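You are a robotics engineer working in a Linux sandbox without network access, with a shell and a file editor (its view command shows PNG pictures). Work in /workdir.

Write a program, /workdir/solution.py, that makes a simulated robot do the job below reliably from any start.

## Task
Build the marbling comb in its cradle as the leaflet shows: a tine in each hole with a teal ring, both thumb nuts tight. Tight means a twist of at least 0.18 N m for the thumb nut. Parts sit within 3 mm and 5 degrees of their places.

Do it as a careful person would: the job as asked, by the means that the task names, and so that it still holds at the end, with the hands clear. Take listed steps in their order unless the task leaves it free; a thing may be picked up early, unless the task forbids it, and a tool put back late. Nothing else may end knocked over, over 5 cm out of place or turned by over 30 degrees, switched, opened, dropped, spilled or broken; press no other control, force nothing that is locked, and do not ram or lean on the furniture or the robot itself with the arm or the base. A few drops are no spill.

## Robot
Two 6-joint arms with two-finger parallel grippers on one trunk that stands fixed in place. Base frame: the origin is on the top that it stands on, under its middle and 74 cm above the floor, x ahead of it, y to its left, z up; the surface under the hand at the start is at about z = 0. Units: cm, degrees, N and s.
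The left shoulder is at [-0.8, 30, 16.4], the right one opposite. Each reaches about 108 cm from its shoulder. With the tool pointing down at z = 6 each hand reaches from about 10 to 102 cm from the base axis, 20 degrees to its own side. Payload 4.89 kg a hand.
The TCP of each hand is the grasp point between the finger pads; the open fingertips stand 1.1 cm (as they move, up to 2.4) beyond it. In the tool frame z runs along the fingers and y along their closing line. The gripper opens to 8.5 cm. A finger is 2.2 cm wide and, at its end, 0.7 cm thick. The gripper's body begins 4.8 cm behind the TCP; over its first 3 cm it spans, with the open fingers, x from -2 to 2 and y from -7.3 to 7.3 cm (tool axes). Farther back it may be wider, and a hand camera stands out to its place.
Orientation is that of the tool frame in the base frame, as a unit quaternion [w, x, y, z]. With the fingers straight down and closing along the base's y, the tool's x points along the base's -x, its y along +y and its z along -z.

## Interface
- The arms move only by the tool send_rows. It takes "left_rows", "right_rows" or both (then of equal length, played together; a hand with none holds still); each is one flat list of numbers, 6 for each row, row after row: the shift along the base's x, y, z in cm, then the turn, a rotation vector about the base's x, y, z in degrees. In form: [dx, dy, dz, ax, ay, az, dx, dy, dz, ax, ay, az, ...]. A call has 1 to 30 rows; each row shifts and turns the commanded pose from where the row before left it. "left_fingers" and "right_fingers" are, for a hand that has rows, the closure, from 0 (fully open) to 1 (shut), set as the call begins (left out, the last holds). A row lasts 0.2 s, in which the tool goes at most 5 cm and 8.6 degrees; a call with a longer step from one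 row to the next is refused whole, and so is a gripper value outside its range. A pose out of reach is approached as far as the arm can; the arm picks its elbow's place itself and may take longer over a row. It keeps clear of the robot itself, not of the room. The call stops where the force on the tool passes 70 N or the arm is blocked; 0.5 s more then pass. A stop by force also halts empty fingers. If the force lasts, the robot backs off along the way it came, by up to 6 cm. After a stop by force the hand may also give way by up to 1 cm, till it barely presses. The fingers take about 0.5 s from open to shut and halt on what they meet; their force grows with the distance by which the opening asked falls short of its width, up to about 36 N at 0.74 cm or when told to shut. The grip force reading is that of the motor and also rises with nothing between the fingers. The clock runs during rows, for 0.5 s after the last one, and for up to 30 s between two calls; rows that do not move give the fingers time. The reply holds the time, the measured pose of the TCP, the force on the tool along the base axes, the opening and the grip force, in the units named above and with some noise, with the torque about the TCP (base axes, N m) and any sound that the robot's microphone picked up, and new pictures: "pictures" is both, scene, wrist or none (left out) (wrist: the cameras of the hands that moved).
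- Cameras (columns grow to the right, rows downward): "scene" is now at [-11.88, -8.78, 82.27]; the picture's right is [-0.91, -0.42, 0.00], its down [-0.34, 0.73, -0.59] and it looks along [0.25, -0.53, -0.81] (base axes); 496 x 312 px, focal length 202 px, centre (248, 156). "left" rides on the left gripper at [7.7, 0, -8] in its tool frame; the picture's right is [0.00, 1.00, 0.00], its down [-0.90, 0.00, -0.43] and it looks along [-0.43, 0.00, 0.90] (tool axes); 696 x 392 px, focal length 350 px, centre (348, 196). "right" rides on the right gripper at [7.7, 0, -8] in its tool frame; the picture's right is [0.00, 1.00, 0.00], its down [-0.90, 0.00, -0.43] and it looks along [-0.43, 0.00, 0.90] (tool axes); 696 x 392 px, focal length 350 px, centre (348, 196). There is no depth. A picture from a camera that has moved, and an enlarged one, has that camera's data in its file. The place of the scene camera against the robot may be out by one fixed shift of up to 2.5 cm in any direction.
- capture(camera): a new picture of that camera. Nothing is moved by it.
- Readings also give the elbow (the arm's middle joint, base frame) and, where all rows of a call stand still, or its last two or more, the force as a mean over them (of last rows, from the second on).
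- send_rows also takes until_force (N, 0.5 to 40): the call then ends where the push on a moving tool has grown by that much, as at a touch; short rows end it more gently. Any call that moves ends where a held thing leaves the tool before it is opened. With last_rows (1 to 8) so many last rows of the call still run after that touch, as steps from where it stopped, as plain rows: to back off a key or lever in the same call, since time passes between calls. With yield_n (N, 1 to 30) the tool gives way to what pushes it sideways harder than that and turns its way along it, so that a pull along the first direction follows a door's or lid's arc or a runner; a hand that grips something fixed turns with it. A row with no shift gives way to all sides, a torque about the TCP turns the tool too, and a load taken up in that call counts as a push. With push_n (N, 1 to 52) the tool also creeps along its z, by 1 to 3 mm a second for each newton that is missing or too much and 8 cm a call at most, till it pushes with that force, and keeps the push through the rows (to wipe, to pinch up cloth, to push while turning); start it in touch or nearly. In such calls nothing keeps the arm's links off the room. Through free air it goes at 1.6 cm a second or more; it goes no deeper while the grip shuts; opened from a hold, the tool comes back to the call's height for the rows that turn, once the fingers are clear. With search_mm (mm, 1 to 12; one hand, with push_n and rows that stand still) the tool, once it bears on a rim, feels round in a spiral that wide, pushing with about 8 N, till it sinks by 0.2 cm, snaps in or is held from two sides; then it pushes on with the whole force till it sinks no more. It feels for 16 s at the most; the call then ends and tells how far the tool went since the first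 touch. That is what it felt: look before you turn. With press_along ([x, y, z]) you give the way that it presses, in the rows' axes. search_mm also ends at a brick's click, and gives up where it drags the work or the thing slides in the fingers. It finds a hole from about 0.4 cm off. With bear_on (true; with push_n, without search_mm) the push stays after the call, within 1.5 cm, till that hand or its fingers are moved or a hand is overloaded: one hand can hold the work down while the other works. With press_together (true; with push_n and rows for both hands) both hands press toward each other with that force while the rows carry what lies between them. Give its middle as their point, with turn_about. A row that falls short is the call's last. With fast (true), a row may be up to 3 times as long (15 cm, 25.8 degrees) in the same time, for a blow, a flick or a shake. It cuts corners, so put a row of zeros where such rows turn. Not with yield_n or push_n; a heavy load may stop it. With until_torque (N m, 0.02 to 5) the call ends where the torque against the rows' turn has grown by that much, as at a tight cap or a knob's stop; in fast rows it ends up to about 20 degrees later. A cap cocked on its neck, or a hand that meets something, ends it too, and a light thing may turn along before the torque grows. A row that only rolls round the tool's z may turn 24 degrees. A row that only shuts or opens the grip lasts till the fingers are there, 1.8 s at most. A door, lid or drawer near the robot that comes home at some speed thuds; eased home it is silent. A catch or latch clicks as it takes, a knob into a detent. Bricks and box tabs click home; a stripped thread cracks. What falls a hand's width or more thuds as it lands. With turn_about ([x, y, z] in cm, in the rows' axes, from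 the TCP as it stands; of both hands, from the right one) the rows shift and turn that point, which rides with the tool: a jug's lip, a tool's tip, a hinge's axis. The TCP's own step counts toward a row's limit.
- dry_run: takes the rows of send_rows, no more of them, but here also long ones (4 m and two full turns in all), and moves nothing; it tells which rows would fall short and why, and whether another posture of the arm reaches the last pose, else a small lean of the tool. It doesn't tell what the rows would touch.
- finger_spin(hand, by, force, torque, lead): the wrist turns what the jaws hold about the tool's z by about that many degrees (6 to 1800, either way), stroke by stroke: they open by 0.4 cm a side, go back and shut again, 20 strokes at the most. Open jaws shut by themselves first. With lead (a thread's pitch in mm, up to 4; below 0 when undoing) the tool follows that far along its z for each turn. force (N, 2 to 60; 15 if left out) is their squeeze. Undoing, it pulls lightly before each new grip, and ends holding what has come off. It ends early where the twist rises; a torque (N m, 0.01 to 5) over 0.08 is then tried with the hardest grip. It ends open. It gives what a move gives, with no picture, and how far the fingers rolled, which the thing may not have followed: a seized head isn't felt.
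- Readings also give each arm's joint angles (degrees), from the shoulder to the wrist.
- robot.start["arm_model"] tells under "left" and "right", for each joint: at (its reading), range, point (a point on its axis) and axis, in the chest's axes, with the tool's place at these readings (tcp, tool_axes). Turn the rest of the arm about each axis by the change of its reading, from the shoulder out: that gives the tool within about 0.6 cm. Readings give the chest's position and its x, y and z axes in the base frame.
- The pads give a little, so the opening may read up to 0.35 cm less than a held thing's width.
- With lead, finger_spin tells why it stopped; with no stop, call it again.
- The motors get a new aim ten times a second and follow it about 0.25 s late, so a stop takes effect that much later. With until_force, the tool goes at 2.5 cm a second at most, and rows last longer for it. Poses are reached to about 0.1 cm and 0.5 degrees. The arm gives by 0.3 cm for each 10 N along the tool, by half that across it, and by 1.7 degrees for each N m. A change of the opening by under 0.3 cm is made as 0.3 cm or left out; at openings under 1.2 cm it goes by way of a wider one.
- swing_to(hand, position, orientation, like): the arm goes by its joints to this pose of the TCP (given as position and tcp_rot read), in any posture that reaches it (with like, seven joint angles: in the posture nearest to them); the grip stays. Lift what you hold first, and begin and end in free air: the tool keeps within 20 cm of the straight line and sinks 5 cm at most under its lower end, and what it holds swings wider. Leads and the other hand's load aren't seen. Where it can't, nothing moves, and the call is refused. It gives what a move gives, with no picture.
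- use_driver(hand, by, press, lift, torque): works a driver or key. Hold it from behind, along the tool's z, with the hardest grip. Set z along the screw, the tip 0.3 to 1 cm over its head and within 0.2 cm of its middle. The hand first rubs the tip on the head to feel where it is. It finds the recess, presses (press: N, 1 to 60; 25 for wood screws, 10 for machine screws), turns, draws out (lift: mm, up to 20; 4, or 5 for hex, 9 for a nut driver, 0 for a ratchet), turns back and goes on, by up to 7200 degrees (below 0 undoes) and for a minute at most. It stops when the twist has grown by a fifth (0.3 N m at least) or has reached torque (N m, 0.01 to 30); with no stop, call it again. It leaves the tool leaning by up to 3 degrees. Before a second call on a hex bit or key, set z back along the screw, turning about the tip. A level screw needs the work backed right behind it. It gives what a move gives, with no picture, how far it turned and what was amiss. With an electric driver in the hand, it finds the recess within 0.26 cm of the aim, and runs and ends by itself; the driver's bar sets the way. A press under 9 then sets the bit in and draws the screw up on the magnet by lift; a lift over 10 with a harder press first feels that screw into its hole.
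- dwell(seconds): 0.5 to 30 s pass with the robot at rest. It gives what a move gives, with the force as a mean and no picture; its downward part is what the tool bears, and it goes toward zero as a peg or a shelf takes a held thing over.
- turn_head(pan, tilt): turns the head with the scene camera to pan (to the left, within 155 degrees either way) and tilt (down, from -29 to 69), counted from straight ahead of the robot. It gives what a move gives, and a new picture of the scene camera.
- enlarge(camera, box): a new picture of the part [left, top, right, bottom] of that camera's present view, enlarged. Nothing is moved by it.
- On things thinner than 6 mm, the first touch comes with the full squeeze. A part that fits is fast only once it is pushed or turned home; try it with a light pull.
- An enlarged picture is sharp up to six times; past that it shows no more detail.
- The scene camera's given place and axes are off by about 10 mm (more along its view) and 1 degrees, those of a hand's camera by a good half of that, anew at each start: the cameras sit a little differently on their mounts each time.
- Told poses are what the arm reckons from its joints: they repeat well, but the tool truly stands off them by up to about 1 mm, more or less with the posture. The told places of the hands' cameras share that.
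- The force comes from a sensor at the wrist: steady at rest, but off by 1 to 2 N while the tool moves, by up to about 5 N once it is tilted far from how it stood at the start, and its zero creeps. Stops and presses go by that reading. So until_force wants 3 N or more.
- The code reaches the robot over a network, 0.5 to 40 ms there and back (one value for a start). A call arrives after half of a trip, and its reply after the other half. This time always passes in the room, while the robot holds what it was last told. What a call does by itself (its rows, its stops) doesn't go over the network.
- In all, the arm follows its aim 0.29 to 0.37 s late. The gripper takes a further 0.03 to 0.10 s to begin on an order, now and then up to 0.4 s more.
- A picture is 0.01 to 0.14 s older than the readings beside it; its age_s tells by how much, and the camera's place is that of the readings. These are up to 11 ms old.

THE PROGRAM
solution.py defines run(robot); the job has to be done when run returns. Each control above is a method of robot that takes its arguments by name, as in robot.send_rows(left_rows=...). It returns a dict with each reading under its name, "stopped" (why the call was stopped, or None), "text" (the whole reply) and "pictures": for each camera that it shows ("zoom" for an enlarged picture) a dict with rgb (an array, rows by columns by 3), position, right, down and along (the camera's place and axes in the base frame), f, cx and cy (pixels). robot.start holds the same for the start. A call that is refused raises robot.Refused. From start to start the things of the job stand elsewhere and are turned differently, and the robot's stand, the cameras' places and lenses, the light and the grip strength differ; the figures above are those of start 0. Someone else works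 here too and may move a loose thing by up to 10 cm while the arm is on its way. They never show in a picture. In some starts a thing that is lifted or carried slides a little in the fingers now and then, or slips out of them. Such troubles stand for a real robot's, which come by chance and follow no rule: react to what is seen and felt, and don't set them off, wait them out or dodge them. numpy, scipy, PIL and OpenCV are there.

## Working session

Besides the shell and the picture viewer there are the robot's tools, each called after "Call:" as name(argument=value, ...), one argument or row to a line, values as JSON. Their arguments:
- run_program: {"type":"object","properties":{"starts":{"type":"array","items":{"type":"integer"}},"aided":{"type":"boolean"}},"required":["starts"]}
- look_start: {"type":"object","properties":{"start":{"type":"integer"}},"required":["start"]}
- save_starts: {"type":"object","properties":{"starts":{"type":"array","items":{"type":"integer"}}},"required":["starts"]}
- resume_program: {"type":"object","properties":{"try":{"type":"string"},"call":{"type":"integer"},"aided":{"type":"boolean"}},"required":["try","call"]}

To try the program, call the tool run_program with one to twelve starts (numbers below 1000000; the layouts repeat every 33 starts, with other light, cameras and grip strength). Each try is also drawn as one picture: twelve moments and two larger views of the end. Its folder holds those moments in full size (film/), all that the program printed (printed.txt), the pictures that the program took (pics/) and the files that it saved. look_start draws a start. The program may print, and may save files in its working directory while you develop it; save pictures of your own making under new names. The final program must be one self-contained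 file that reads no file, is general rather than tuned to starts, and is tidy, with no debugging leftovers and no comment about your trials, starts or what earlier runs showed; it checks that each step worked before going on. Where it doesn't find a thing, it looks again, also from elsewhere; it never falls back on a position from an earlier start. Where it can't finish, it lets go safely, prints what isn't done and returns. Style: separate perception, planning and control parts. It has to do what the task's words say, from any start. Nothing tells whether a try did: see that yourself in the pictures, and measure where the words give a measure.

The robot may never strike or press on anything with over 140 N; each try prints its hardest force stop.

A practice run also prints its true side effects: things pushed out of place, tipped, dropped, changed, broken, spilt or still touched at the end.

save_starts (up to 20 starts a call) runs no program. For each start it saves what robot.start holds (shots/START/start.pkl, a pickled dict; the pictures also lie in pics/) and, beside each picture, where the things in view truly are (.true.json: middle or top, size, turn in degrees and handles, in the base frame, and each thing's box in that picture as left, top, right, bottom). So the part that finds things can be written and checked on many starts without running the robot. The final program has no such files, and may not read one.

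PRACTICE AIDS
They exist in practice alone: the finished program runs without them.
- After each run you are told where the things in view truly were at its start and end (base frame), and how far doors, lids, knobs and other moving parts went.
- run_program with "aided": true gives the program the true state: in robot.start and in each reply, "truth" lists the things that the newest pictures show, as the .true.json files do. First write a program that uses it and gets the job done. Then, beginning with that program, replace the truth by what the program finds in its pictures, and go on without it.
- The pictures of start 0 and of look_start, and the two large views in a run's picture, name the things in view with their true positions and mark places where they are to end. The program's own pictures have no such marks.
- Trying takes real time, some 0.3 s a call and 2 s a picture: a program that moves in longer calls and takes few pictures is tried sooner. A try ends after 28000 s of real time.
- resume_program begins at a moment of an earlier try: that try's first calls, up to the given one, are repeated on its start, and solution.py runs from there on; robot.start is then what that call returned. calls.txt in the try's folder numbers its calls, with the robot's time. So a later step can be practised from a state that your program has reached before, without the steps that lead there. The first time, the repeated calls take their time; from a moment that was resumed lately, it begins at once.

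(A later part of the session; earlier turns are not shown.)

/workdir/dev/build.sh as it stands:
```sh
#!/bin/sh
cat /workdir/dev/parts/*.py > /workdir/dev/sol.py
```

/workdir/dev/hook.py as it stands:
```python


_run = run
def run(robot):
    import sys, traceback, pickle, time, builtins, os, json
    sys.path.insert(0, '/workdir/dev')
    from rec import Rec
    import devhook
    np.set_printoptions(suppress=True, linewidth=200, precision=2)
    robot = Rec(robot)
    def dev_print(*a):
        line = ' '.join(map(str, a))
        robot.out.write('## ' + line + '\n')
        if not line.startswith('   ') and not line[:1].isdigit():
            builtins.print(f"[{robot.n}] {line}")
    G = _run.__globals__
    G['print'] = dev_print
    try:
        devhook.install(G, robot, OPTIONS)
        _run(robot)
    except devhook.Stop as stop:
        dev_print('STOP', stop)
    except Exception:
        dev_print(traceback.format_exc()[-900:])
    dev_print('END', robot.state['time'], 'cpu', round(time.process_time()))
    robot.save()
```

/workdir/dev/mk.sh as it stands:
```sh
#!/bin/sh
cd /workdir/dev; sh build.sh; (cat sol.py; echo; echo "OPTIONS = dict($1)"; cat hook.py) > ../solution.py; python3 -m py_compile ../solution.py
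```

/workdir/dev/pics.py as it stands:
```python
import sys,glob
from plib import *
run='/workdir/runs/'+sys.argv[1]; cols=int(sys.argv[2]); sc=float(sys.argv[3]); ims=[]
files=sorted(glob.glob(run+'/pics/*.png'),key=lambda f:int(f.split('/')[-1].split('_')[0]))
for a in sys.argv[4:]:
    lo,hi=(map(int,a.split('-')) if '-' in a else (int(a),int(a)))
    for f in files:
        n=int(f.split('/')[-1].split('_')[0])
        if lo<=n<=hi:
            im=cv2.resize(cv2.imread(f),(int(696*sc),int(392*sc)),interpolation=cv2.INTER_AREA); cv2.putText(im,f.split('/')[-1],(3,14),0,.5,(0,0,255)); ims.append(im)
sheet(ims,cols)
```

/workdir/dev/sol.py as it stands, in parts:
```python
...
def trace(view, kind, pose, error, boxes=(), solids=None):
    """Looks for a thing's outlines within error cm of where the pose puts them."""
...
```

View /workdir/pics/m.png

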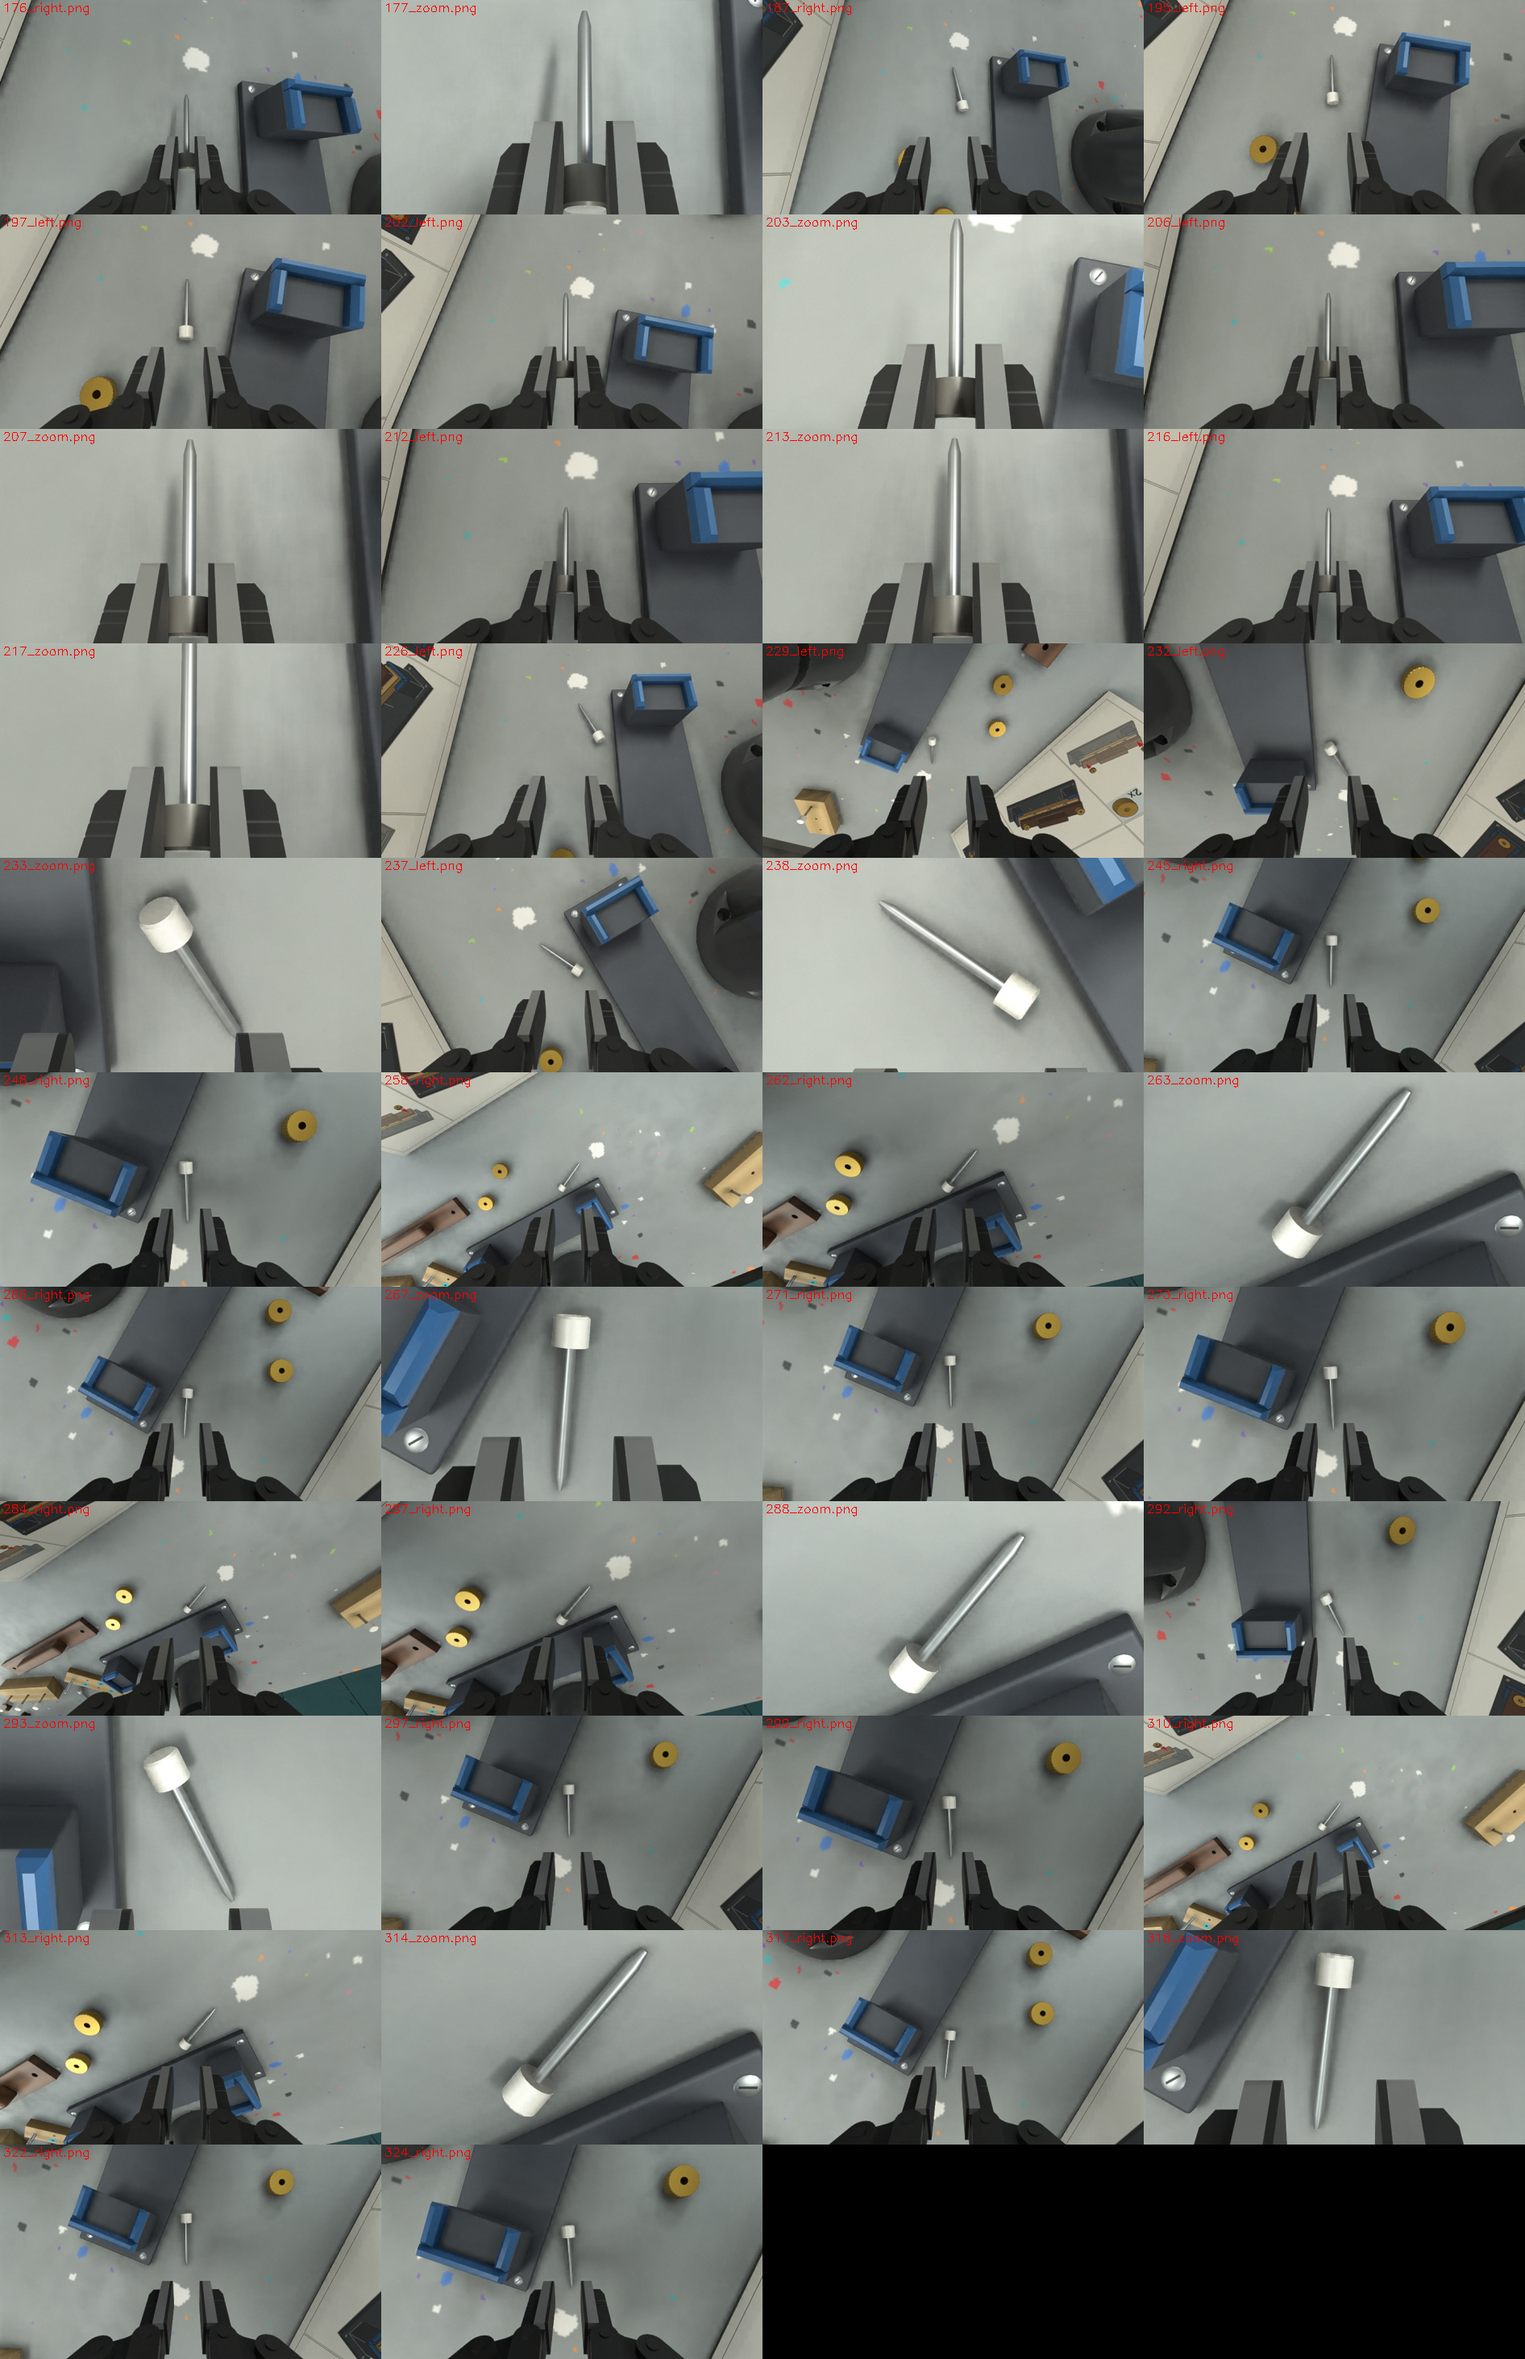

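```bash
cd /workdir/runs; for r in 042_start* ; do echo == $r; grep '^##' $r/trace.txt | awk '/carry tine/{c=$0; low=""} /carry [^t]|carry th/{c=""} /lowered/{low=$0} /lies/{if(c!="")print substr(c,4,75), substr(low,14), substr($0,6)}'; done; sed -n '/^## 1385 carry/,/lies/p' 042_start107/trace.txt | cut -c1-200 | tail -22
```

```text
== 042_start101
162 carry tine right 3 4.2 [ 36.4 -54.1   1.8] [ 28.  -33.3   0.1]  0.0 0.0 0.13 [0.  0.3 2. ]  lies [-0.57 -0.21 -0.   -0.   -0.   -2.89]
260 carry tine right 0 6.5 [ 30.4 -71.4   0.4] [ 40.  -43.3   0.1]  0.0 0.0 -0.03 [-0.9 -0.8  0. ]  lies [ 0.3   0.01 -0.   -0.   -0.    0.39]
== 042_start104
284 carry tine right 1 5.0 [ 38.4 -42.9   0.1] [ 32.6 -11.4   0.1]  0.0 0.0 0.06 [0.7 0.2 0.7]  lies [ 0.04  0.21 -0.    0.   -0.    0.92]
323 carry tine right 0 6.8 [ 33.6 -72.8   0.4] [ 30.  -41.3   0.1]  0.0 0.0 0.01 [ 1.6  4.9 -1.7]  lies [-0.53 -0.09  0.    0.   -0.    2.45]
404 carry tine right 1 4.6 [ 43.9 -41.4   0.1] [ 33.4 -18.6   0.1]  0.0 0.0 -0.04 [0.6 0.1 0.6]  lies [-0.    0.05 -0.   -0.    0.   -1.21]
== 042_start107
182 carry tine right 3 4.1 [ 32.9 -83.4   0.1] [ 38.6 -28.6   0.1]  0.0 0.0 0.42 [ 0.  -0.1  1.4]  lies [ 0.04 -0.36 -0.   -0.   -0.   -2.06]
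1385 carry tine right 0 6.3 [ 30.5 -70.9   0.4] [19.4 -7.4  0.1]  0.0 0.0 -0.01 [ 1.7 -1.5 -1.4]  lies [ 0.09  0.07 -0.   -0.    0.   -0.22]
== 042_start112
175 carry tine right 0 7.5 [ 15.3 -77.7   0.4] [ 34.6 -24.6   0.1]  0.0 0.0 -0.09 [1.4 0.  3.7]  lies [ 0.06  0.15 -0.   -0.   -0.    2.18]
259 carry tine right 0 7.8 [ 28.6 -76.4   0.1] [ 21.4 -15.4   0.1]  0.0 0.0 -0.03 [-3.3 -1.2 -1.2]  lies [ 0.3   0.19 -0.   -0.   -0.   -2.33]
== 042_start120
239 carry tine right 0 7.5 [ 32.4 -74.8   0.4] [11.4 -7.4  0.1]  0.0 0.0 0.01 [ 1.  -0.1  1.6]  lies [ 0.01  0.07 -0.    0.    0.   -0.73]
324 carry tine right 2 6.5 [ 24.9 -39.3   0.1] [ 18.7 -24.    0.1]  0.0 0.0 -0.07 [0.8 1.5 0.5]  lies [-0.21  0.15 -0.    0.   -0.   -3.21]
== 042_start215
212 carry tine right 0 6.7 [ 60.3 -70.    0.1] [ 36.  -49.3   0.1]  0.0 0.0 0.02 [ 1.4 -2.6 -1.4]  lies [-0.15  0.06 -0.    0.   -0.   -0.28]
257 carry tine right 0 6.6 [ 31.1 -72.2   0.4] [ 29.4 -28.6   0.1]  0.0 0.0 0.05 [ 0.8 -1.4 -1.8]  lies [-0.05 -0.08  0.    0.   -0.   -0.39]
421 carry tine right 2 6.5 [ 32.  -61.1   0.1] [ 36.6 -15.4   0.1]  0.0 0.0 0.05 [-0.1  0.5 -0.3]  lies [ 0.09 -0.29 -0.   -0.    0.   -1.89]
809 1400.7 capture
810 1400.7 enlarge
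##    held 0.9 0.88 [ 0.   -0.06  0.01  0.4  -0.08 -0.27]
811 1401.9 send_rows r n2 d[-0.02 -0.03 -0.77 0.12 -0.3 -0.08]  p[22.49 -13.03 4.05] F[1.3 -1.8 -1.0] T[0.28 0.23 0.05] o1.21 g23.4 
812 1402.8 send_rows r n1 d[-0.03 -0.02 0.02 -0.32 -0.04 -0.1]  p[22.44 -13.11 4.04] F[1.4 -1.6 -1.3] T[0.28 0.24 0.08] o1.21 g23.9 
813 1403.6 send_rows r n1 d[0.02 0.06 0.03 0.0 0.49 -0.08]  p[22.39 -12.95 4.04] F[1.6 -1.8 -1.2] T[0.31 0.26 0.06] o1.21 g24.3 
814 1403.6 capture
815 1403.6 enlarge
##    held 0.89 0.88 [-0.07  0.    0.04 -0.   -0.31 -0.01]
816 1404.6 send_rows r n1 d[0.06 -0.1 0.07 0.35 -0.12 -0.18]  p[22.43 -13.1 4.13] F[1.5 -1.3 -1.0] T[0.23 0.22 0.11] o1.21 g24.6 
817 1405.5 send_rows r n1 d[0.02 0.05 -0.02 -0.05 0.12 -0.1]  p[22.49 -13.03 4.14] F[1.7 -1.6 -1.4] T[0.29 0.28 0.11] o1.21 g23.7 
818 1406.4 send_rows r n1 d[-0.04 -0.02 -0.03 0.0 0.2 -0.08]  p[22.46 -13.08 4.12] F[1.3 -1.8 -1.6] T[0.34 0.25 0.04] o1.21 g23.5 
819 1408.6 send_rows r n8 d[-0.01 0.03 -1.31 0.02 -0.34 0.32] {'until_force': 4.0} p[22.48 -13.07 2.8] F[1.7 -1.5 -1.4] T[0.29 0.27 0.11] o1.21 g24.0 
##    lowered 0.0 0.0 -0.01 [ 1.7 -1.5 -1.4]
820 1409.7 send_rows r n1 d[0.0 0.0 0.0 0.0 0.0 0.0] {'right_fingers': 0.81} p[22.48 -13.07 2.79] F[1.9 -1.6 -1.1] T[0.28 0.29 0.12] o1.67 g0.0 
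821 1411.7 dwell
822 1412.8 send_rows r n1 d[0.0 0.0 0.0 0.0 0.0 0.0] {'right_fingers': 0.72} p[22.48 -13.07 2.8] F[1.6 -1.7 -1.1] T[0.28 0.25 0.1] o2.36 g0.1 
823 1415.2 send_rows r n9 d[3.22 -6.14 5.74 0.0 0.0 0.0]  p[25.67 -19.16 8.58] F[1.6 -1.1 -1.6] T[0.29 0.27 0.13] o2.36 g0.1 
824 1415.2 capture
##    tine shown [1.   0.99 0.   0.   1.  ]
##    refit tine 0.99 1.0 [ 0.09  0.07 -0.   -0.    0.   -0.22]
##    lies [ 0.09  0.07 -0.   -0.    0.   -0.22]
```

```bash
cd /workdir/dev; awk '$1>=135 && $1<=205 {print $1,$2,$4}' ../runs/043_start339/calls.txt | tr '\n' ';';  python3 pics.py 043_start339 4 0.68 95-174
```

```text
135 207.7 capture;136 210.5 send_rows;137 211.4 send_rows;138 212.3 send_rows;139 213.1 send_rows;140 214.2 send_rows;141 216.5 send_rows;142 216.5 capture;143 216.5 enlarge;144 216.8 dry_run;145 223.4 send_rows;146 225.7 send_rows;147 225.7 capture;148 225.8 enlarge;149 227.6 send_rows;150 227.6 capture;151 227.6 enlarge;152 228.6 send_rows;153 229.4 send_rows;154 230.3 send_rows;155 232.4 send_rows;156 233.4 send_rows;157 235.4 dwell;158 236.5 send_rows;159 239.0 send_rows;160 239.0 capture;161 240.5 dry_run;162 245.8 send_rows;163 247.0 send_rows;164 247.1 dry_run;165 247.1 dry_run;166 252.2 send_rows;167 252.2 capture;168 254.1 send_rows;169 254.1 capture;170 257.0 send_rows;171 257.9 send_rows;172 259.0 send_rows;173 261.4 send_rows;174 261.4 capture;175 261.5 enlarge;176 261.6 dry_run;177 263.3 send_rows;178 263.3 capture;179 263.3 enlarge;180 264.3 send_rows;181 265.1 send_rows;182 266.0 send_rows;183 266.0 capture;184 266.1 enlarge;185 269.0 send_rows;186 269.9 send_rows;187 269.9 capture;188 269.9 enlarge;189 270.9 send_rows;190 271.8 send_rows;191 274.0 send_rows;192 275.1 send_rows;193 277.1 dwell;194 278.2 send_rows;195 280.7 send_rows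;196 280.7 capture;197 281.3 dry_run;198 286.6 send_rows;199 286.6 capture;200 287.9 dry_run;201 290.0 send_rows;202 290.0 capture;203 290.0 enlarge;204 291.4 dry_run;205 296.5 send_rows;
```

View /workdir/pics/m.png

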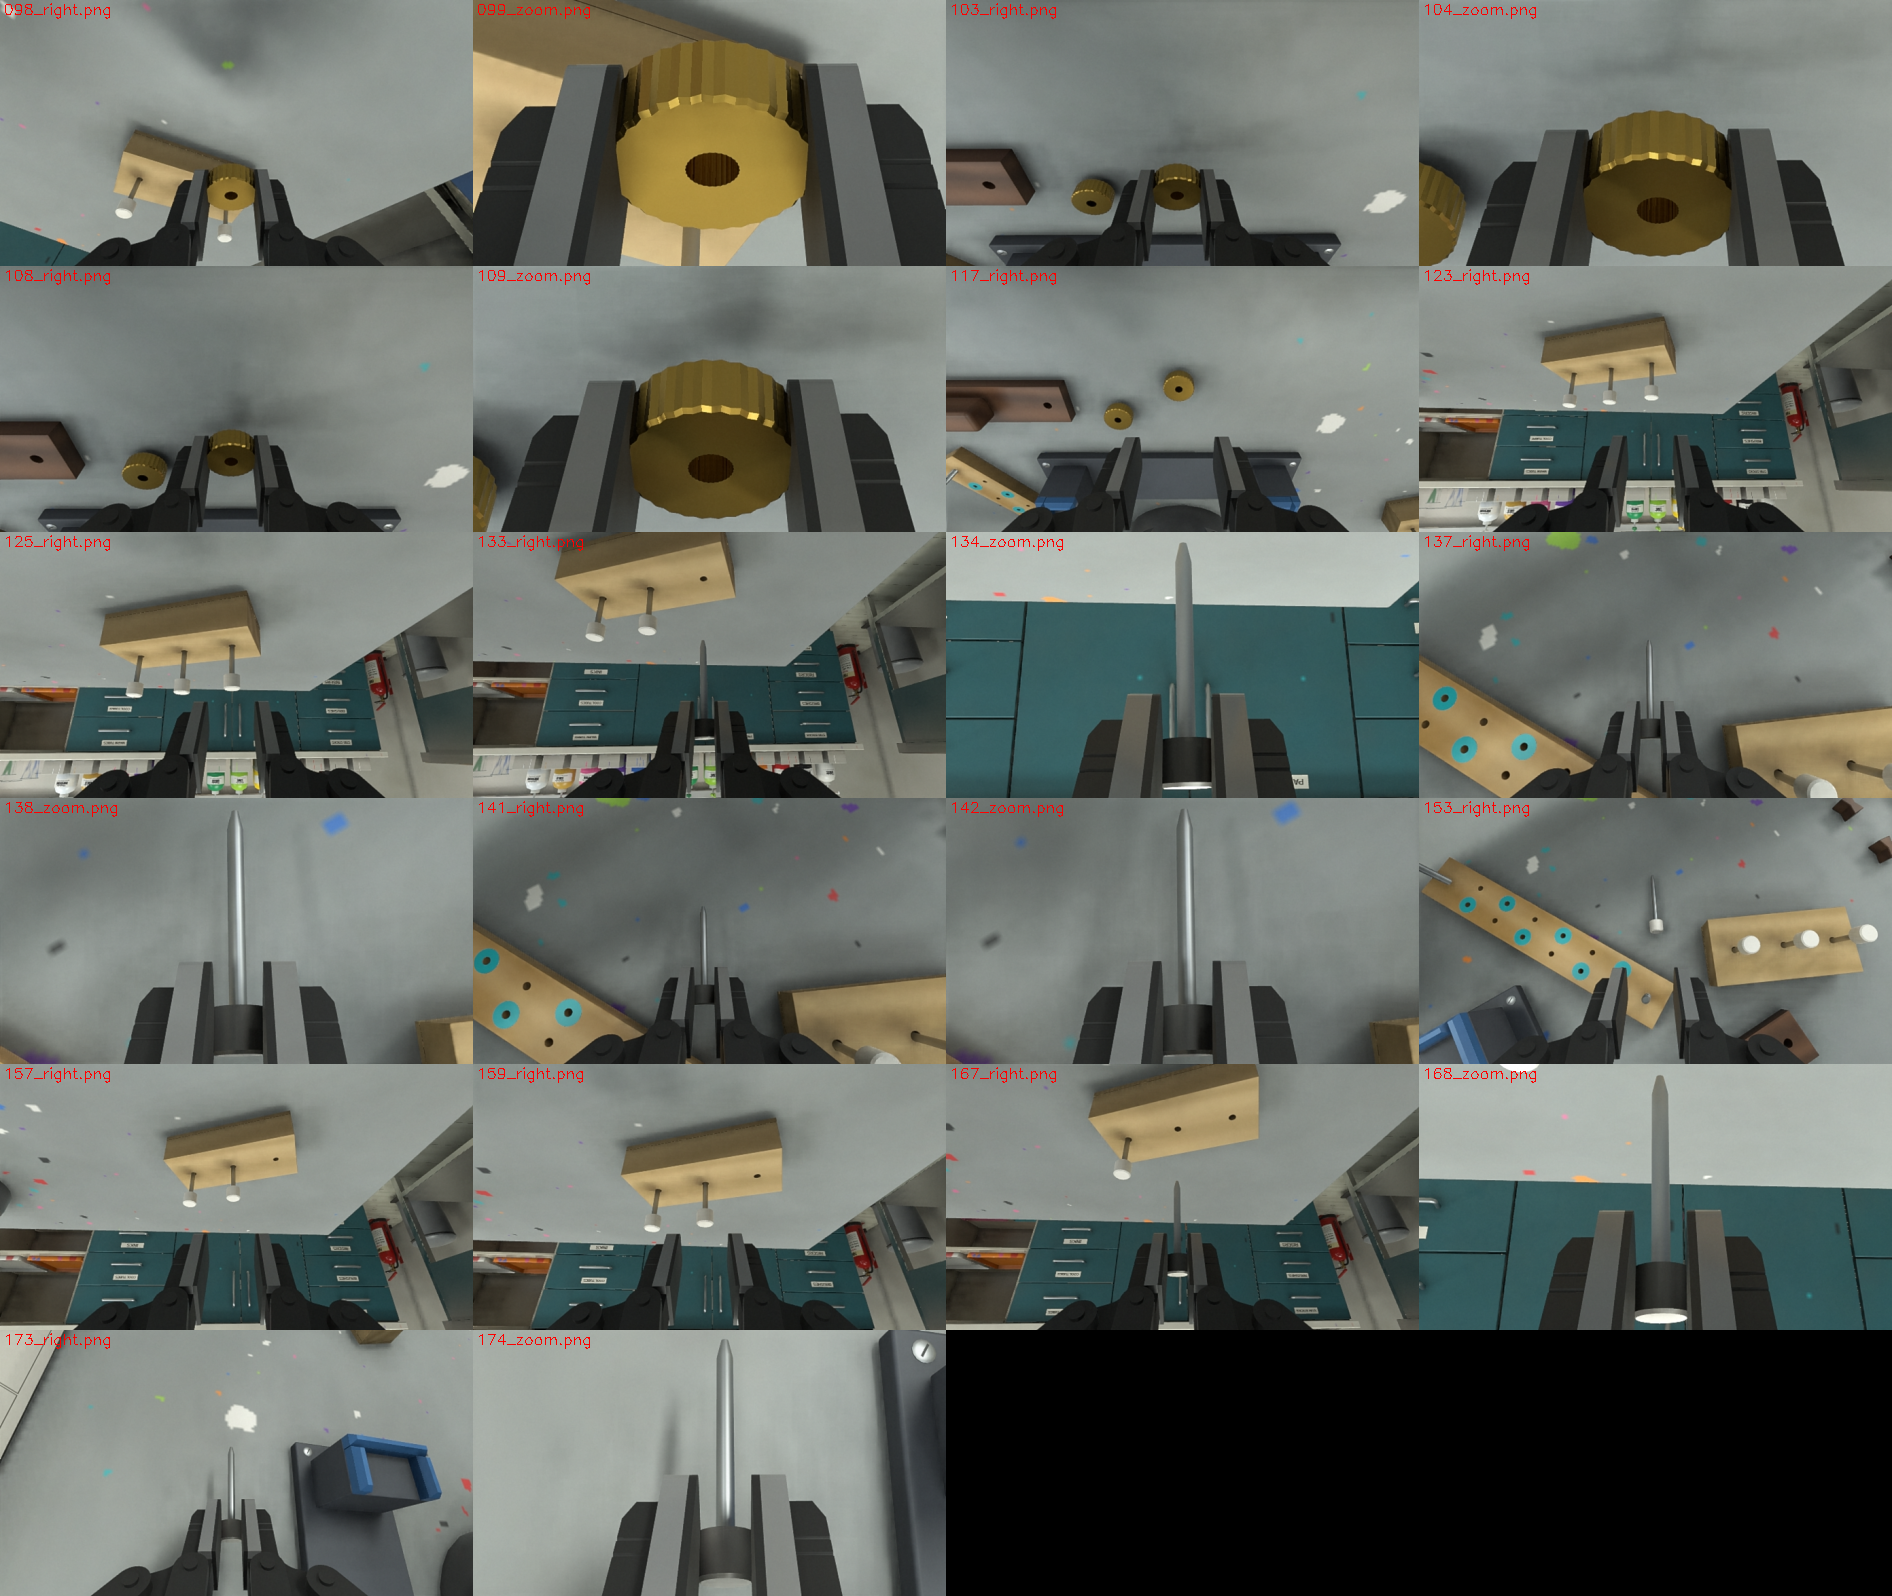

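```bash
cd /workdir/runs; grep -l 'left the tool' */trace.txt | while read f; do awk -v f=$f '/^## [0-9]+ (screw|carry)/{c=$0} /left the tool/{print f, substr(c,1,50), "|", substr($0,1,250)}' $f; done | grep screw | head; grep -h 'screw right' */trace.txt | awk '{print $4,$5,$6}' | sort | uniq -c; cd ../dev; cat devhook.py; sh mk.sh ""
```

```text
      3 right 210.0 1.8
      1 right 37.5 10.4
      1 right 45.0 8.6
      2 right 52.5 7.3
      4 right 60.0 6.6
      1 right 60.0 7.1
"""Development only: snapshots of the job's state, cut-short runs, resuming."""
import pickle, numpy as np
class Stop(BaseException): pass
def dump(G, job, extra=()):
    w = job.world; things = list(w.things) + [p for p in extra if p not in w.things]
    for t in list(things):
        if t.base is not None and t.base not in things: things.append(t.base)
    return dict(things=[(t.kind.name, t.local, things.index(t.base) if t.base else None, t in w.things) for t in things],
                extra=[things.index(p) for p in extra], bare=w.bare, mounts={k: v.copy() for k, v in job.body.mounts.items()},
                rest=job.planner.rest, holes=job.holes, state={k: v for k, v in job.body.state.items() if k not in ('pictures',)})
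def restore(G, job, snap):
    K = {k.name: k for k in list(G['WANTED']) + [G['TINE']]}
    things = [G['Thing'](K[n], l) for n, l, b, _ in snap['things']]
    for t, (_, _, b, _) in zip(things, snap['things']): t.base = None if b is None else things[b]
    job.world.things = [t for t, s in zip(things, snap['things']) if s[3]]
    job.world.bare, job.planner.rest, job.holes = snap['bare'], snap['rest'], snap['holes']
    for k, v in snap['mounts'].items(): job.body.mounts[k][:] = v
    return [things[k] for k in snap['extra']]
def install(G, robot, opt):
    Job, Carrier, Scout = G['Job'], G['Carrier'], G['Scout']; box = {}; snaps = {}
    def snap(tag, extra=()):
        snaps[(robot.n, tag)] = dump(G, box['job'], extra); pickle.dump(snaps, open('snaps.pkl', 'wb'))
    init = Job.__init__
    def job_init(self, r): init(self, r); box['job'] = self
    Job.__init__ = job_init
    def wrap(cls, name, before):
        f = getattr(cls, name)
        def g(self, *a, **k): before(self, *a, **k); return f(self, *a, **k)
        setattr(cls, name, g)
    wrap(Carrier, 'carry', lambda self, part, *a, **k: snap('carry', [part]))
    wrap(G['Tightener'], 'at', lambda self, *a: snap('screw'))
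    wrap(Job, 'clear_hands', lambda self: snap('end'))
    def at_find(self, part, seats, near):
        snap('find', [part])
        if opt.get('stop_at_drop') and part not in self.world.things:
            poses = []; pts = np.array(near) * [1, 1, 0] + G['dots']([-10, 0, 10], [-10, 0, 10], 1)
            for _ in range(4):
                v = self.mover.look_at(pts, 32, unlike=poses); poses.append(self.body.pose(v.side))
            raise Stop('dropped ' + part.kind.name + ' near ' + str(np.round(near, 1)))
    wrap(Scout, 'find', at_find)
    if opt.get('no_screw'):
        def stop(self, *a): raise Stop('nuts placed')
        G['Tightener'].run_down = stop
    if opt.get('extra'): exec(open(opt['extra']).read(), dict(G=G, robot=robot, opt=opt, box=box, snap=snap, Stop=Stop, restore=restore, np=np, pickle=pickle))
```

Call:
run_program(
  starts=[330,344],
  aided=true,
)

```text
start 330: the program ran to its end; ended at 621 s after 455 calls; force stops 0; side effects: none; picture: runs/044_start330/film.png
truly, at the start (base frame, cm): comb spine middle [26.2, -26.3, 2.4], turned 168.0 degrees; comb tine middle [33.4, -75.9, 3.3], turned -83.0 degrees; comb tine middle [33.9, -79.9, 3.3], turned -83.0 degrees; comb tine middle [34.6, -83.9, 3.3], turned -83.0 degrees; comb handle bar middle [21.6, -65.6, 1.8], turned -2.0 degrees; thumb nut middle [35.7, -46.0, 0.7], turned -63.0 degrees; thumb nut middle [14.5, -72.8, 0.7], turned -162.0 degrees; tine holder middle [34.0, -79.9, 1.4], turned -81.0 degrees; walnut bow tie middle [34.0, 4.5, 0.7], turned 8.0 degrees; walnut bow tie middle [28.5, 4.5, 0.7], turned 3.0 degrees; tine holder middle [20.1, -9.6, 1.4], turned -127.0 degrees; short frame bar middle [23.0, 14.1, 0.9], turned -3.0 degrees
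truly, at the end (base frame, cm): comb spine middle [20.5, -46.0, 7.2], turned -90.0 degrees; comb tine middle [21.5, -47.4, 4.3], turned -15.0 degrees; comb tine middle [21.4, -41.5, 4.3], turned -18.0 degrees; comb tine middle [19.6, -38.5, 4.3], turned -59.0 degrees; comb tine middle [21.4, -53.5, 4.3], turned -46.0 degrees; comb tine middle [19.6, -44.5, 4.3], turned -49.0 degrees; comb handle bar middle [30.1, -52.0, 1.8], turned -90.0 degrees; frame leaflet middle [51.9, 40.0, 13.3], turned -90.0 degrees
[336] Trying again, as the part slipped from the left hand.
[365] Trying again, as the part slipped from the left hand.
[382] A step failed, as no hand can carry the tine.
[452] A step failed, as no hand can carry the tine.
[452] A step failed, as no hand can carry the tine.
[455] Not done: set the tines, lay the handle bar, start the nuts, tighten the nuts.
[455] END 621.2 cpu 94

start 344: the program ran to its end; ended at 1762 s after 1135 calls; force stops 0; side effects: none; picture: runs/044_start344/film.png
truly, at the start (base frame, cm): comb spine middle [21.2, -26.1, 2.4], turned -6.0 degrees; comb tine middle [29.3, -72.9, 3.3], turned -109.0 degrees; comb tine middle [28.0, -76.8, 3.3], turned -109.0 degrees; comb tine middle [26.9, -80.6, 3.3], turned -109.0 degrees; comb handle bar middle [33.1, -54.5, 1.8], turned 87.0 degrees; thumb nut middle [34.3, -13.0, 0.7], turned -15.0 degrees; thumb nut middle [40.4, -71.8, 0.7], turned -74.0 degrees; walnut bow tie middle [34.0, 4.5, 0.7], turned 8.0 degrees; walnut bow tie middle [28.5, 4.5, 0.7], turned 3.0 degrees; tine holder middle [28.0, -76.8, 1.4], turned -107.0 degrees; tine holder middle [17.6, -11.3, 1.4], turned -61.0 degrees; short frame bar middle [23.0, 14.1, 0.9], turned -3.0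 degrees; short frame bar middle [23.0, 22.1, 0.9], turned 3.0 degrees
truly, at the end (base frame, cm): comb spine middle [20.5, -46.0, 7.2], turned 90.0 degrees; comb tine middle [21.4, -41.5, 4.3], turned 45.0 degrees; comb handle bar middle [20.5, -46.0, 9.0], turned 90.0 degrees; thumb nut middle [20.5, -35.6, 9.1], turned 61.0 degrees; thumb nut middle [20.4, -56.4, 9.1], turned 127.0 degrees; frame leaflet middle [51.9, 40.0, 13.3], turned -90.0 degrees; short frame bar middle [23.0, 22.1, 0.9], turned 3.0 degrees; short frame bar middle [23.0, 14.1, 0.9], turned -3.0 degrees
[67] Trying again, as the tine holder is not where it was.
[562] Trying again, as the part slipped from the left hand.
[590] Trying again, as the part slipped from the left hand.
[1135] The comb is built and both nuts are tight.
[1135] END 1761.6 cpu 127
```

```bash
cd /workdir/runs; python3 - <<'E'
import glob,re,collections
tot=collections.Counter(); sl=collections.Counter()
for f in sorted(glob.glob('*/trace.txt')):
    if int(f[:3])<24: continue
    L=open(f).read().split('\n'); c=None
    for i,l in enumerate(L):
        m=re.match(r'## \d+ carry (.*?) (left|right) (\d)? ?([\d.]+) \[(.*?)\] \[(.*?)\]',l)
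        if m:
            a=[float(x) for x in m[5].split()]; b=[float(x) for x in m[6].split()]
            c=(m[1],m[3],'lying' if m[1]=='tine' and a[2]<0.3 else '', 'table' if b[2]<0.3 else 'seat'); tot[c]+=1; ci=i; cl=l
        if l.startswith('## Trying') and 'slipped' in l and c:
            sl[c]+=1
            sends=[x for x in L[ci:i] if 'send_rows' in x]
            k=max(j for j,x in enumerate(sends) if "fingers': 1.0" in x)
            print(f[:13],cl[3:75],'| call',len(sends)-1-k,'after grip:',re.sub(r'F\[.*?\] T\[.*?\]','',sends[-1])[:215])
for c in tot: print(c,tot[c],sl[c])
E
```

```text
035_start42/t 90 carry thumb nut right 3.4 [ 21.9 -74.8   0. ] [ 30. -30.   0.] | call 2 after grip: 54 104.2 send_rows r n17 d[8.04 44.67 -5.33 -0.05 -0.48 0.02]  p[30.22 -30.0 4.98]  o0.0 g23.0 stopped in row 17 (right hand): the held thing left the tool; the commanded pose is now the measured one
035_start60/t 269 carry tine left 0.6 [ 15.2 -10.2   0.4] [ 21.4 -36.5   1.4] | call 2 after grip: 195 279.2 send_rows l n21 d[6.44 -26.36 1.09 -1.02 1.05 -125.39]  p[19.16 -23.67 18.95]  o0.0 g24.2 stopped in row 9 (left hand): the held thing left the tool; the commanded pose is now the measured one heard: thud
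036_start102/ 116 carry thumb nut right 2.7 [ 36.2 -73.4   0. ] [ 40. -30.   0.] | call 1 after grip: 73 126.0 send_rows r n9 d[0.0 0.0 7.5 0.0 0.0 0.0]  p[36.1 -73.71 6.84]  o0.0 g27.4 stopped in row 5 (right hand): the held thing left the tool; the commanded pose is now the measured one
036_start105/ 124 carry tine right 6.1 [ 16.2 -74.6   0.4] [ 31.4 -23.4   0.1] | call 2 after grip: 85 140.8 send_rows r n24 d[16.62 45.29 -9.12 91.1 -31.13 83.63]  p[34.53 -28.87 4.81]  o0.0 g20.9 stopped in row 24 (right hand): the held thing left the tool; the commanded pose is now the measured one
038_start100/ 277 carry spine left 0 3.1 [ 22.8 -18.    0. ] [ 20.5 -41.    4.8] | call 1 after grip: 193 286.4 send_rows l n9 d[0.0 0.0 7.5 0.0 0.0 0.0]  p[25.56 -18.09 10.12]  o0.0 g18.1 stopped in row 9 (left hand): the held thing left the tool; the commanded pose is now the measured one
040_start100/ 149 carry spine left 0 3.0 [ 22.8 -18.    0. ] [ 20.5 -41.    4.8] | call 1 after grip: 86 159.0 send_rows l n9 d[0.0 0.0 7.5 0.0 0.0 0.0]  p[25.56 -18.1 6.98]  o0.0 g16.4 stopped in row 5 (left hand): the held thing left the tool; the commanded pose is now the measured one
042_start107/ 1429 carry spine left 0 3.2 [ 24.7 -19.4   0. ] [ 20.4 -41.    4.8] | call 1 after grip: 839 1439.7 send_rows l n9 d[0.0 0.0 7.5 0.0 0.0 0.0]  p[27.53 -19.2 8.21]  o0.0 g16.8 stopped in row 7 (left hand): the held thing left the tool; the commanded pose is now the measured one
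044_start330/ 445 carry tine left 0 3.6 [ 36.1 -41.4   0.1] [ 19.6 -44.5   1.4] | call 1 after grip: 336 454.9 send_rows l n9 d[0.0 0.0 7.44 0.0 0.0 0.0]  p[36.15 -35.06 9.12]  o0.0 g25.9 stopped in row 8 (left hand): the held thing left the tool; the commanded pose is now the measured one
044_start330/ 477 carry tine left 0 3.2 [ 36.  -43.4   0.1] [ 19.6 -44.5   1.4] | call 2 after grip: 365 490.6 send_rows l n30 d[-14.51 -6.22 5.99 -21.83 -110.71 -173.33]  p[32.36 -40.45 13.24]  o0.0 g25.7 stopped in row 10 (left hand): the held thing left the tool; the commanded pose is now the measured one
044_start344/ 736 carry thumb nut left 0 0.6 [ 34.3 -12.9   0. ] [ 20.5 -35.6   9. ] | call 2 after grip: 562 749.3 send_rows l n11 d[-13.83 -22.56 4.09 1.32 0.01 -29.95]  p[26.62 -29.34 15.89]  o0.0 g17.2 stopped in row 7 (left hand): the held thing left the tool; the commanded pose is now the measured one heard: thud
044_start344/ 779 carry thumb nut left 0 0.3 [ 29.7 -25.3   0.1] [ 20.5 -35.6   9. ] | call 1 after grip: 590 789.3 send_rows l n9 d[0.0 0.0 7.38 0.0 0.0 0.0]  p[29.68 -25.23 7.24]  o0.0 g19.1 stopped in row 6 (left hand): the held thing left the tool; the commanded pose is now the measured one
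('thumb nut', '2', '', 'table') 10 1
('spine', '1', '', 'seat') 8 0
('tine', '0', '', 'seat') 98 1
('tine', '1', '', 'seat') 20 0
('handle bar', '4', '', 'seat') 2 0
('thumb nut', '1', '', 'seat') 10 0
('thumb nut', '0', '', 'seat') 49 2
('handle bar', '4', '', 'table') 3 0
('thumb nut', '4', '', 'table') 2 0
('tine', '6', '', 'table') 35 1
('handle bar', '3', '', 'table') 3 0
('tine', '7', '', 'table') 7 0
('spine', '0', '', 'seat') 35 3
('handle bar', '0', '', 'seat') 24 0
('handle bar', '2', '', 'seat') 7 0
('thumb nut', '2', '', 'seat') 6 0
('thumb nut', '3', '', 'table') 6 1
('spine', '3', '', 'seat') 17 0
('tine', '3', 'lying', 'seat') 22 0
('tine', '4', '', 'seat') 1 0
('tine', '5', '', 'seat') 2 0
('handle bar', '3', '', 'seat') 2 0
('thumb nut', '3', '', 'seat') 2 0
('thumb nut', '5', '', 'seat') 1 0
('tine', '3', '', 'seat') 1 0
('tine', '6', '', 'seat') 2 0
('spine', '4', '', 'seat') 1 0
('handle bar', '9', '', 'table') 1 0
('tine', '5', '', 'table') 6 0
('handle bar', '2', '', 'table') 4 0
('tine', '8', '', 'table') 1 0
('spine', '6', '', 'seat') 1 0
('spine', '4', '', 'table') 1 0
('handle bar', '0', '', 'table') 12 0
('tine', '0', '', 'table') 35 0
('tine', '0', 'lying', 'seat') 35 2
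('thumb nut', '0', '', 'table') 13 0
('tine', '0', 'lying', 'table') 13 0
('tine', '1', '', 'table') 1 0
('spine', '0', '', 'table') 1 0
('handle bar', '1', '', 'seat') 1 0
('spine', '2', '', 'table') 1 0
('tine', '3', '', 'table') 1 0
('tine', '3', 'lying', 'table') 7 0
('tine', '1', 'lying', 'table') 2 0
('tine', '2', 'lying', 'table') 2 0
```

```bash
cd /workdir/runs; grep -n '^##' 044_start330/trace.txt | cut -c1-170 | grep -v 'tine shown\|base ' | sed -n '/slipped/,$p' | head -70; grep -A200 'screw' 044_start344/trace.txt | grep '^##' | cut -c1-220 | head -5;  grep '^##' 044_start344/trace.txt | sed -n '/screw/,$p' | cut -c1-200
```

```text
468:## Trying again, as the part slipped from the left hand.
474:##    lead [ 35.6 -38.1   0.7] 0.78
485:##    laid 0.99 79 0.95 83 False 0.95 1.0
486:##    located [ 35.92 -38.15   0.74] 83.5
490:## 477 carry tine left 0 3.2 [ 36.  -43.4   0.1] [ 19.6 -44.5   1.4]
493:##    refit tine 0.98 1.0 [-0.25 -0.   -0.   -0.    0.   -3.2 ]
497:##    refit tine 0.99 1.0 [ 0.15  0.02 -0.   -0.    0.    1.68]
506:##    held 0.92 0.8 [ 0.1  -0.04 -0.05 -0.25  1.23  0.17]
509:## Trying again, as the part slipped from the left hand.
519:##    lead [ 33.9 -44.6   0.7] 0.78
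530:##    laid 0.89 78 0.86 84 False 0.86 1.0
531:##    located [ 33.77 -44.63   0.74] 83.5
532:## A step failed, as no hand can carry the tine.
536:## 528 carry tine left 0 3.8 [ 21.5 -17.4   0.1] [ 21.4 -53.5   1.4]
539:##    refit tine 1.0 1.0 [-0.02  0.12 -0.   -0.   -0.   -1.03]
543:##    refit tine 1.0 1.0 [ 0.01 -0.05 -0.    0.   -0.    0.38]
552:##    held 0.72 0.91 [ 0.07 -0.1   0.1   1.05  4.58 -1.01]
557:##    held 0.89 0.92 [-0.02  0.06  0.02 -0.39 -0.06  0.44]
564:##    held 0.87 0.86 [-0.01 -0.    0.01 -0.18 -0.04  0.21]
570:##    lowered 0.0 0.0 3.34 [ 2.6 -3.7  2.7]
577:##    held 0.85 0.87 [ 0.03  0.01 -0.02  0.    0.28  0.  ]
583:##    lowered 0.16 0.0 1.6 [ 1.6 -3.3  0.6]
588:##    tine? 0.69 0.98 0.17
594:## 582 carry tine right 0 3.9 [ 29.7 -15.2   0.1] [ 19.6 -44.5   1.4]
597:##    refit tine 0.99 1.0 [-0.03 -0.03 -0.   -0.    0.    0.19]
601:##    refit tine 1.0 1.0 [ 0.01  0.03 -0.    0.    0.   -0.32]
610:##    held 0.91 0.85 [ 0.06  0.06 -0.03 -0.73  0.66  0.49]
615:##    held 0.99 0.88 [ 0.01  0.03 -0.01 -0.02  0.13  0.01]
620:##    held 0.99 0.88 [ 0.01 -0.02 -0.01 -0.01  0.23  0.  ]
626:##    lowered 0.0 0.0 0.05 [ 0.7  0.  -0.1]
631:##    tine? 0.79 0.92 0.26
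632:## A step failed, as no hand can carry the tine.
633:## A step failed, as no hand can carry the tine.
637:## Not done: set the tines, lay the handle bar, start the nuts, tighten the nuts.
638:## END 621.2 cpu 94
## 886 screw left 135.0 2.6
##    nut 0.97 [ 0.11  0.01  0.07 -0.04  0.04 -0.  ]
## 1114 screw right 45.0 12.6
##    nut 0.99 [ 0.04  0.07 -0.08  0.13 -0.13 -0.  ]
## 1634 screw left 135.0 2.6
## 886 screw left 135.0 2.6
##    nut 0.97 [ 0.11  0.01  0.07 -0.04  0.04 -0.  ]
## 1114 screw right 45.0 12.6
##    nut 0.99 [ 0.04  0.07 -0.08  0.13 -0.13 -0.  ]
##    idle [-0.02  0.02  0.05  0.06  0.05  0.09  0.04  0.04  0.02 -0.06 -0.06 -0.09]
##    steps [0.02 0.08 0.07 0.04 0.11 0.11] [2.39, 2.39, 2.39, 2.39, 2.39, 2.39, 2.39]
##    steps [0.04 0.04 0.04 0.04 0.05 0.06] [2.39, 2.39, 2.39, 2.39, 2.39, 2.39, 2.39]
##    steps [0.04 0.1  0.07 0.02 0.1  0.07] [2.39, 2.39, 2.39, 2.39, 2.39, 2.39, 2.39]
##    steps [0.06 0.08 0.09 0.08 0.16 0.17] [2.44, 2.44, 2.44, 2.44, 2.44, 2.44, 2.44]
##    steps [0.16 0.12 0.25 0.25 0.25 0.23] [2.44, 2.44, 2.44, 2.44, 2.44, 2.48, 2.52]
##    steps [ 0.07  0.13  0.27  0.09 -0.    0.16] [2.56, 2.39, 2.28, 2.24, 2.09, 1.6, 1.36]
##    steps [0.25 0.14 0.24 0.32 0.33 0.04] [2.52, 2.56, 2.32, 2.24, 2.2, 2.2, 1.68]
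##    holds [ 0.   -0.1  -0.17 -0.23]
##    steps [0.24 0.07 0.17 0.28 0.27 0.05] [2.48, 2.52, 2.39, 2.28, 2.2, 2.16, 1.72]
##    steps [0.33 0.25 0.07 0.21 0.28 0.02] [2.44, 2.48, 2.52, 2.37, 2.28, 2.2, 1.72]
## 1634 screw left 135.0 2.6
##    nut 0.97 [ 0.04 -0.07  0.09  0.    0.04 -0.  ]
##    idle [ 0.02  0.01 -0.01  0.01 -0.03 -0.05  0.02  0.01  0.    0.    0.03  0.04]
##    steps [0.17 0.26 0.21 0.19 0.21 0.21] [2.39, 2.39, 2.39, 2.39, 2.44, 2.44, 2.52]
##    steps [0.2  0.15 0.09 0.03 0.08 0.26] [2.52, 2.56, 2.6, 2.56, 2.52, 2.44, 2.44]
##    holds [ 0.   -0.14 -0.2 ]
##    steps [ 0.2   0.16  0.11  0.06 -0.04  0.27] [2.48, 2.56, 2.6, 2.6, 2.56, 2.44, 2.44]
##    steps [0.22 0.19 0.18 0.15 0.06 0.  ] [2.44, 2.52, 2.56, 2.6, 2.6, 2.52, 2.44]
##    steps [0.3  0.23 0.17 0.14 0.1  0.03] [2.44, 2.44, 2.52, 2.56, 2.6, 2.56, 2.52]
##    steps [0.17 0.3  0.27 0.27 0.13 0.08] [2.52, 2.39, 2.48, 2.52, 2.6, 2.6, 2.56]
##    base 1.0 0.33 [ 0.02 -0.04 -0.03 -0.06  0.04 -0.2 ]
##    seated 0.4 0.67 [ 0.66  0.42  0.78  2.26  2.81 -0.81] [0.51 0.42 0.41 0.8  0.41 1.16]
##    base 1.0 0.33 [ 0.05 -0.04 -0.03 -0.04  0.03 -0.2 ]
##    seated 0.88 0.8 [-0.02  0.01  0.03 -0.14  0.15  0.  ] [-0.02  0.01  0.03]
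##    base 1.0 0.33 [-0.02 -0.04 -0.02 -0.09  0.04 -0.19]
##    seated 1.0 0.78 [-0.04 -0.02  0.01  0.3  -0.14 -0.  ] [-0.04 -0.02  0.01]
##    base 0.0 0.0 [0. 0. 0. 0. 0. 0.]
##    seated 0.99 0.91 [-0.   -0.04 -0.04 -0.2   0.13 -0.53] [-0.09 -0.04 -0.01  0.09 -0.04 -0.08]
## The comb is built and both nuts are tight.
## END 1761.6 cpu 127
```

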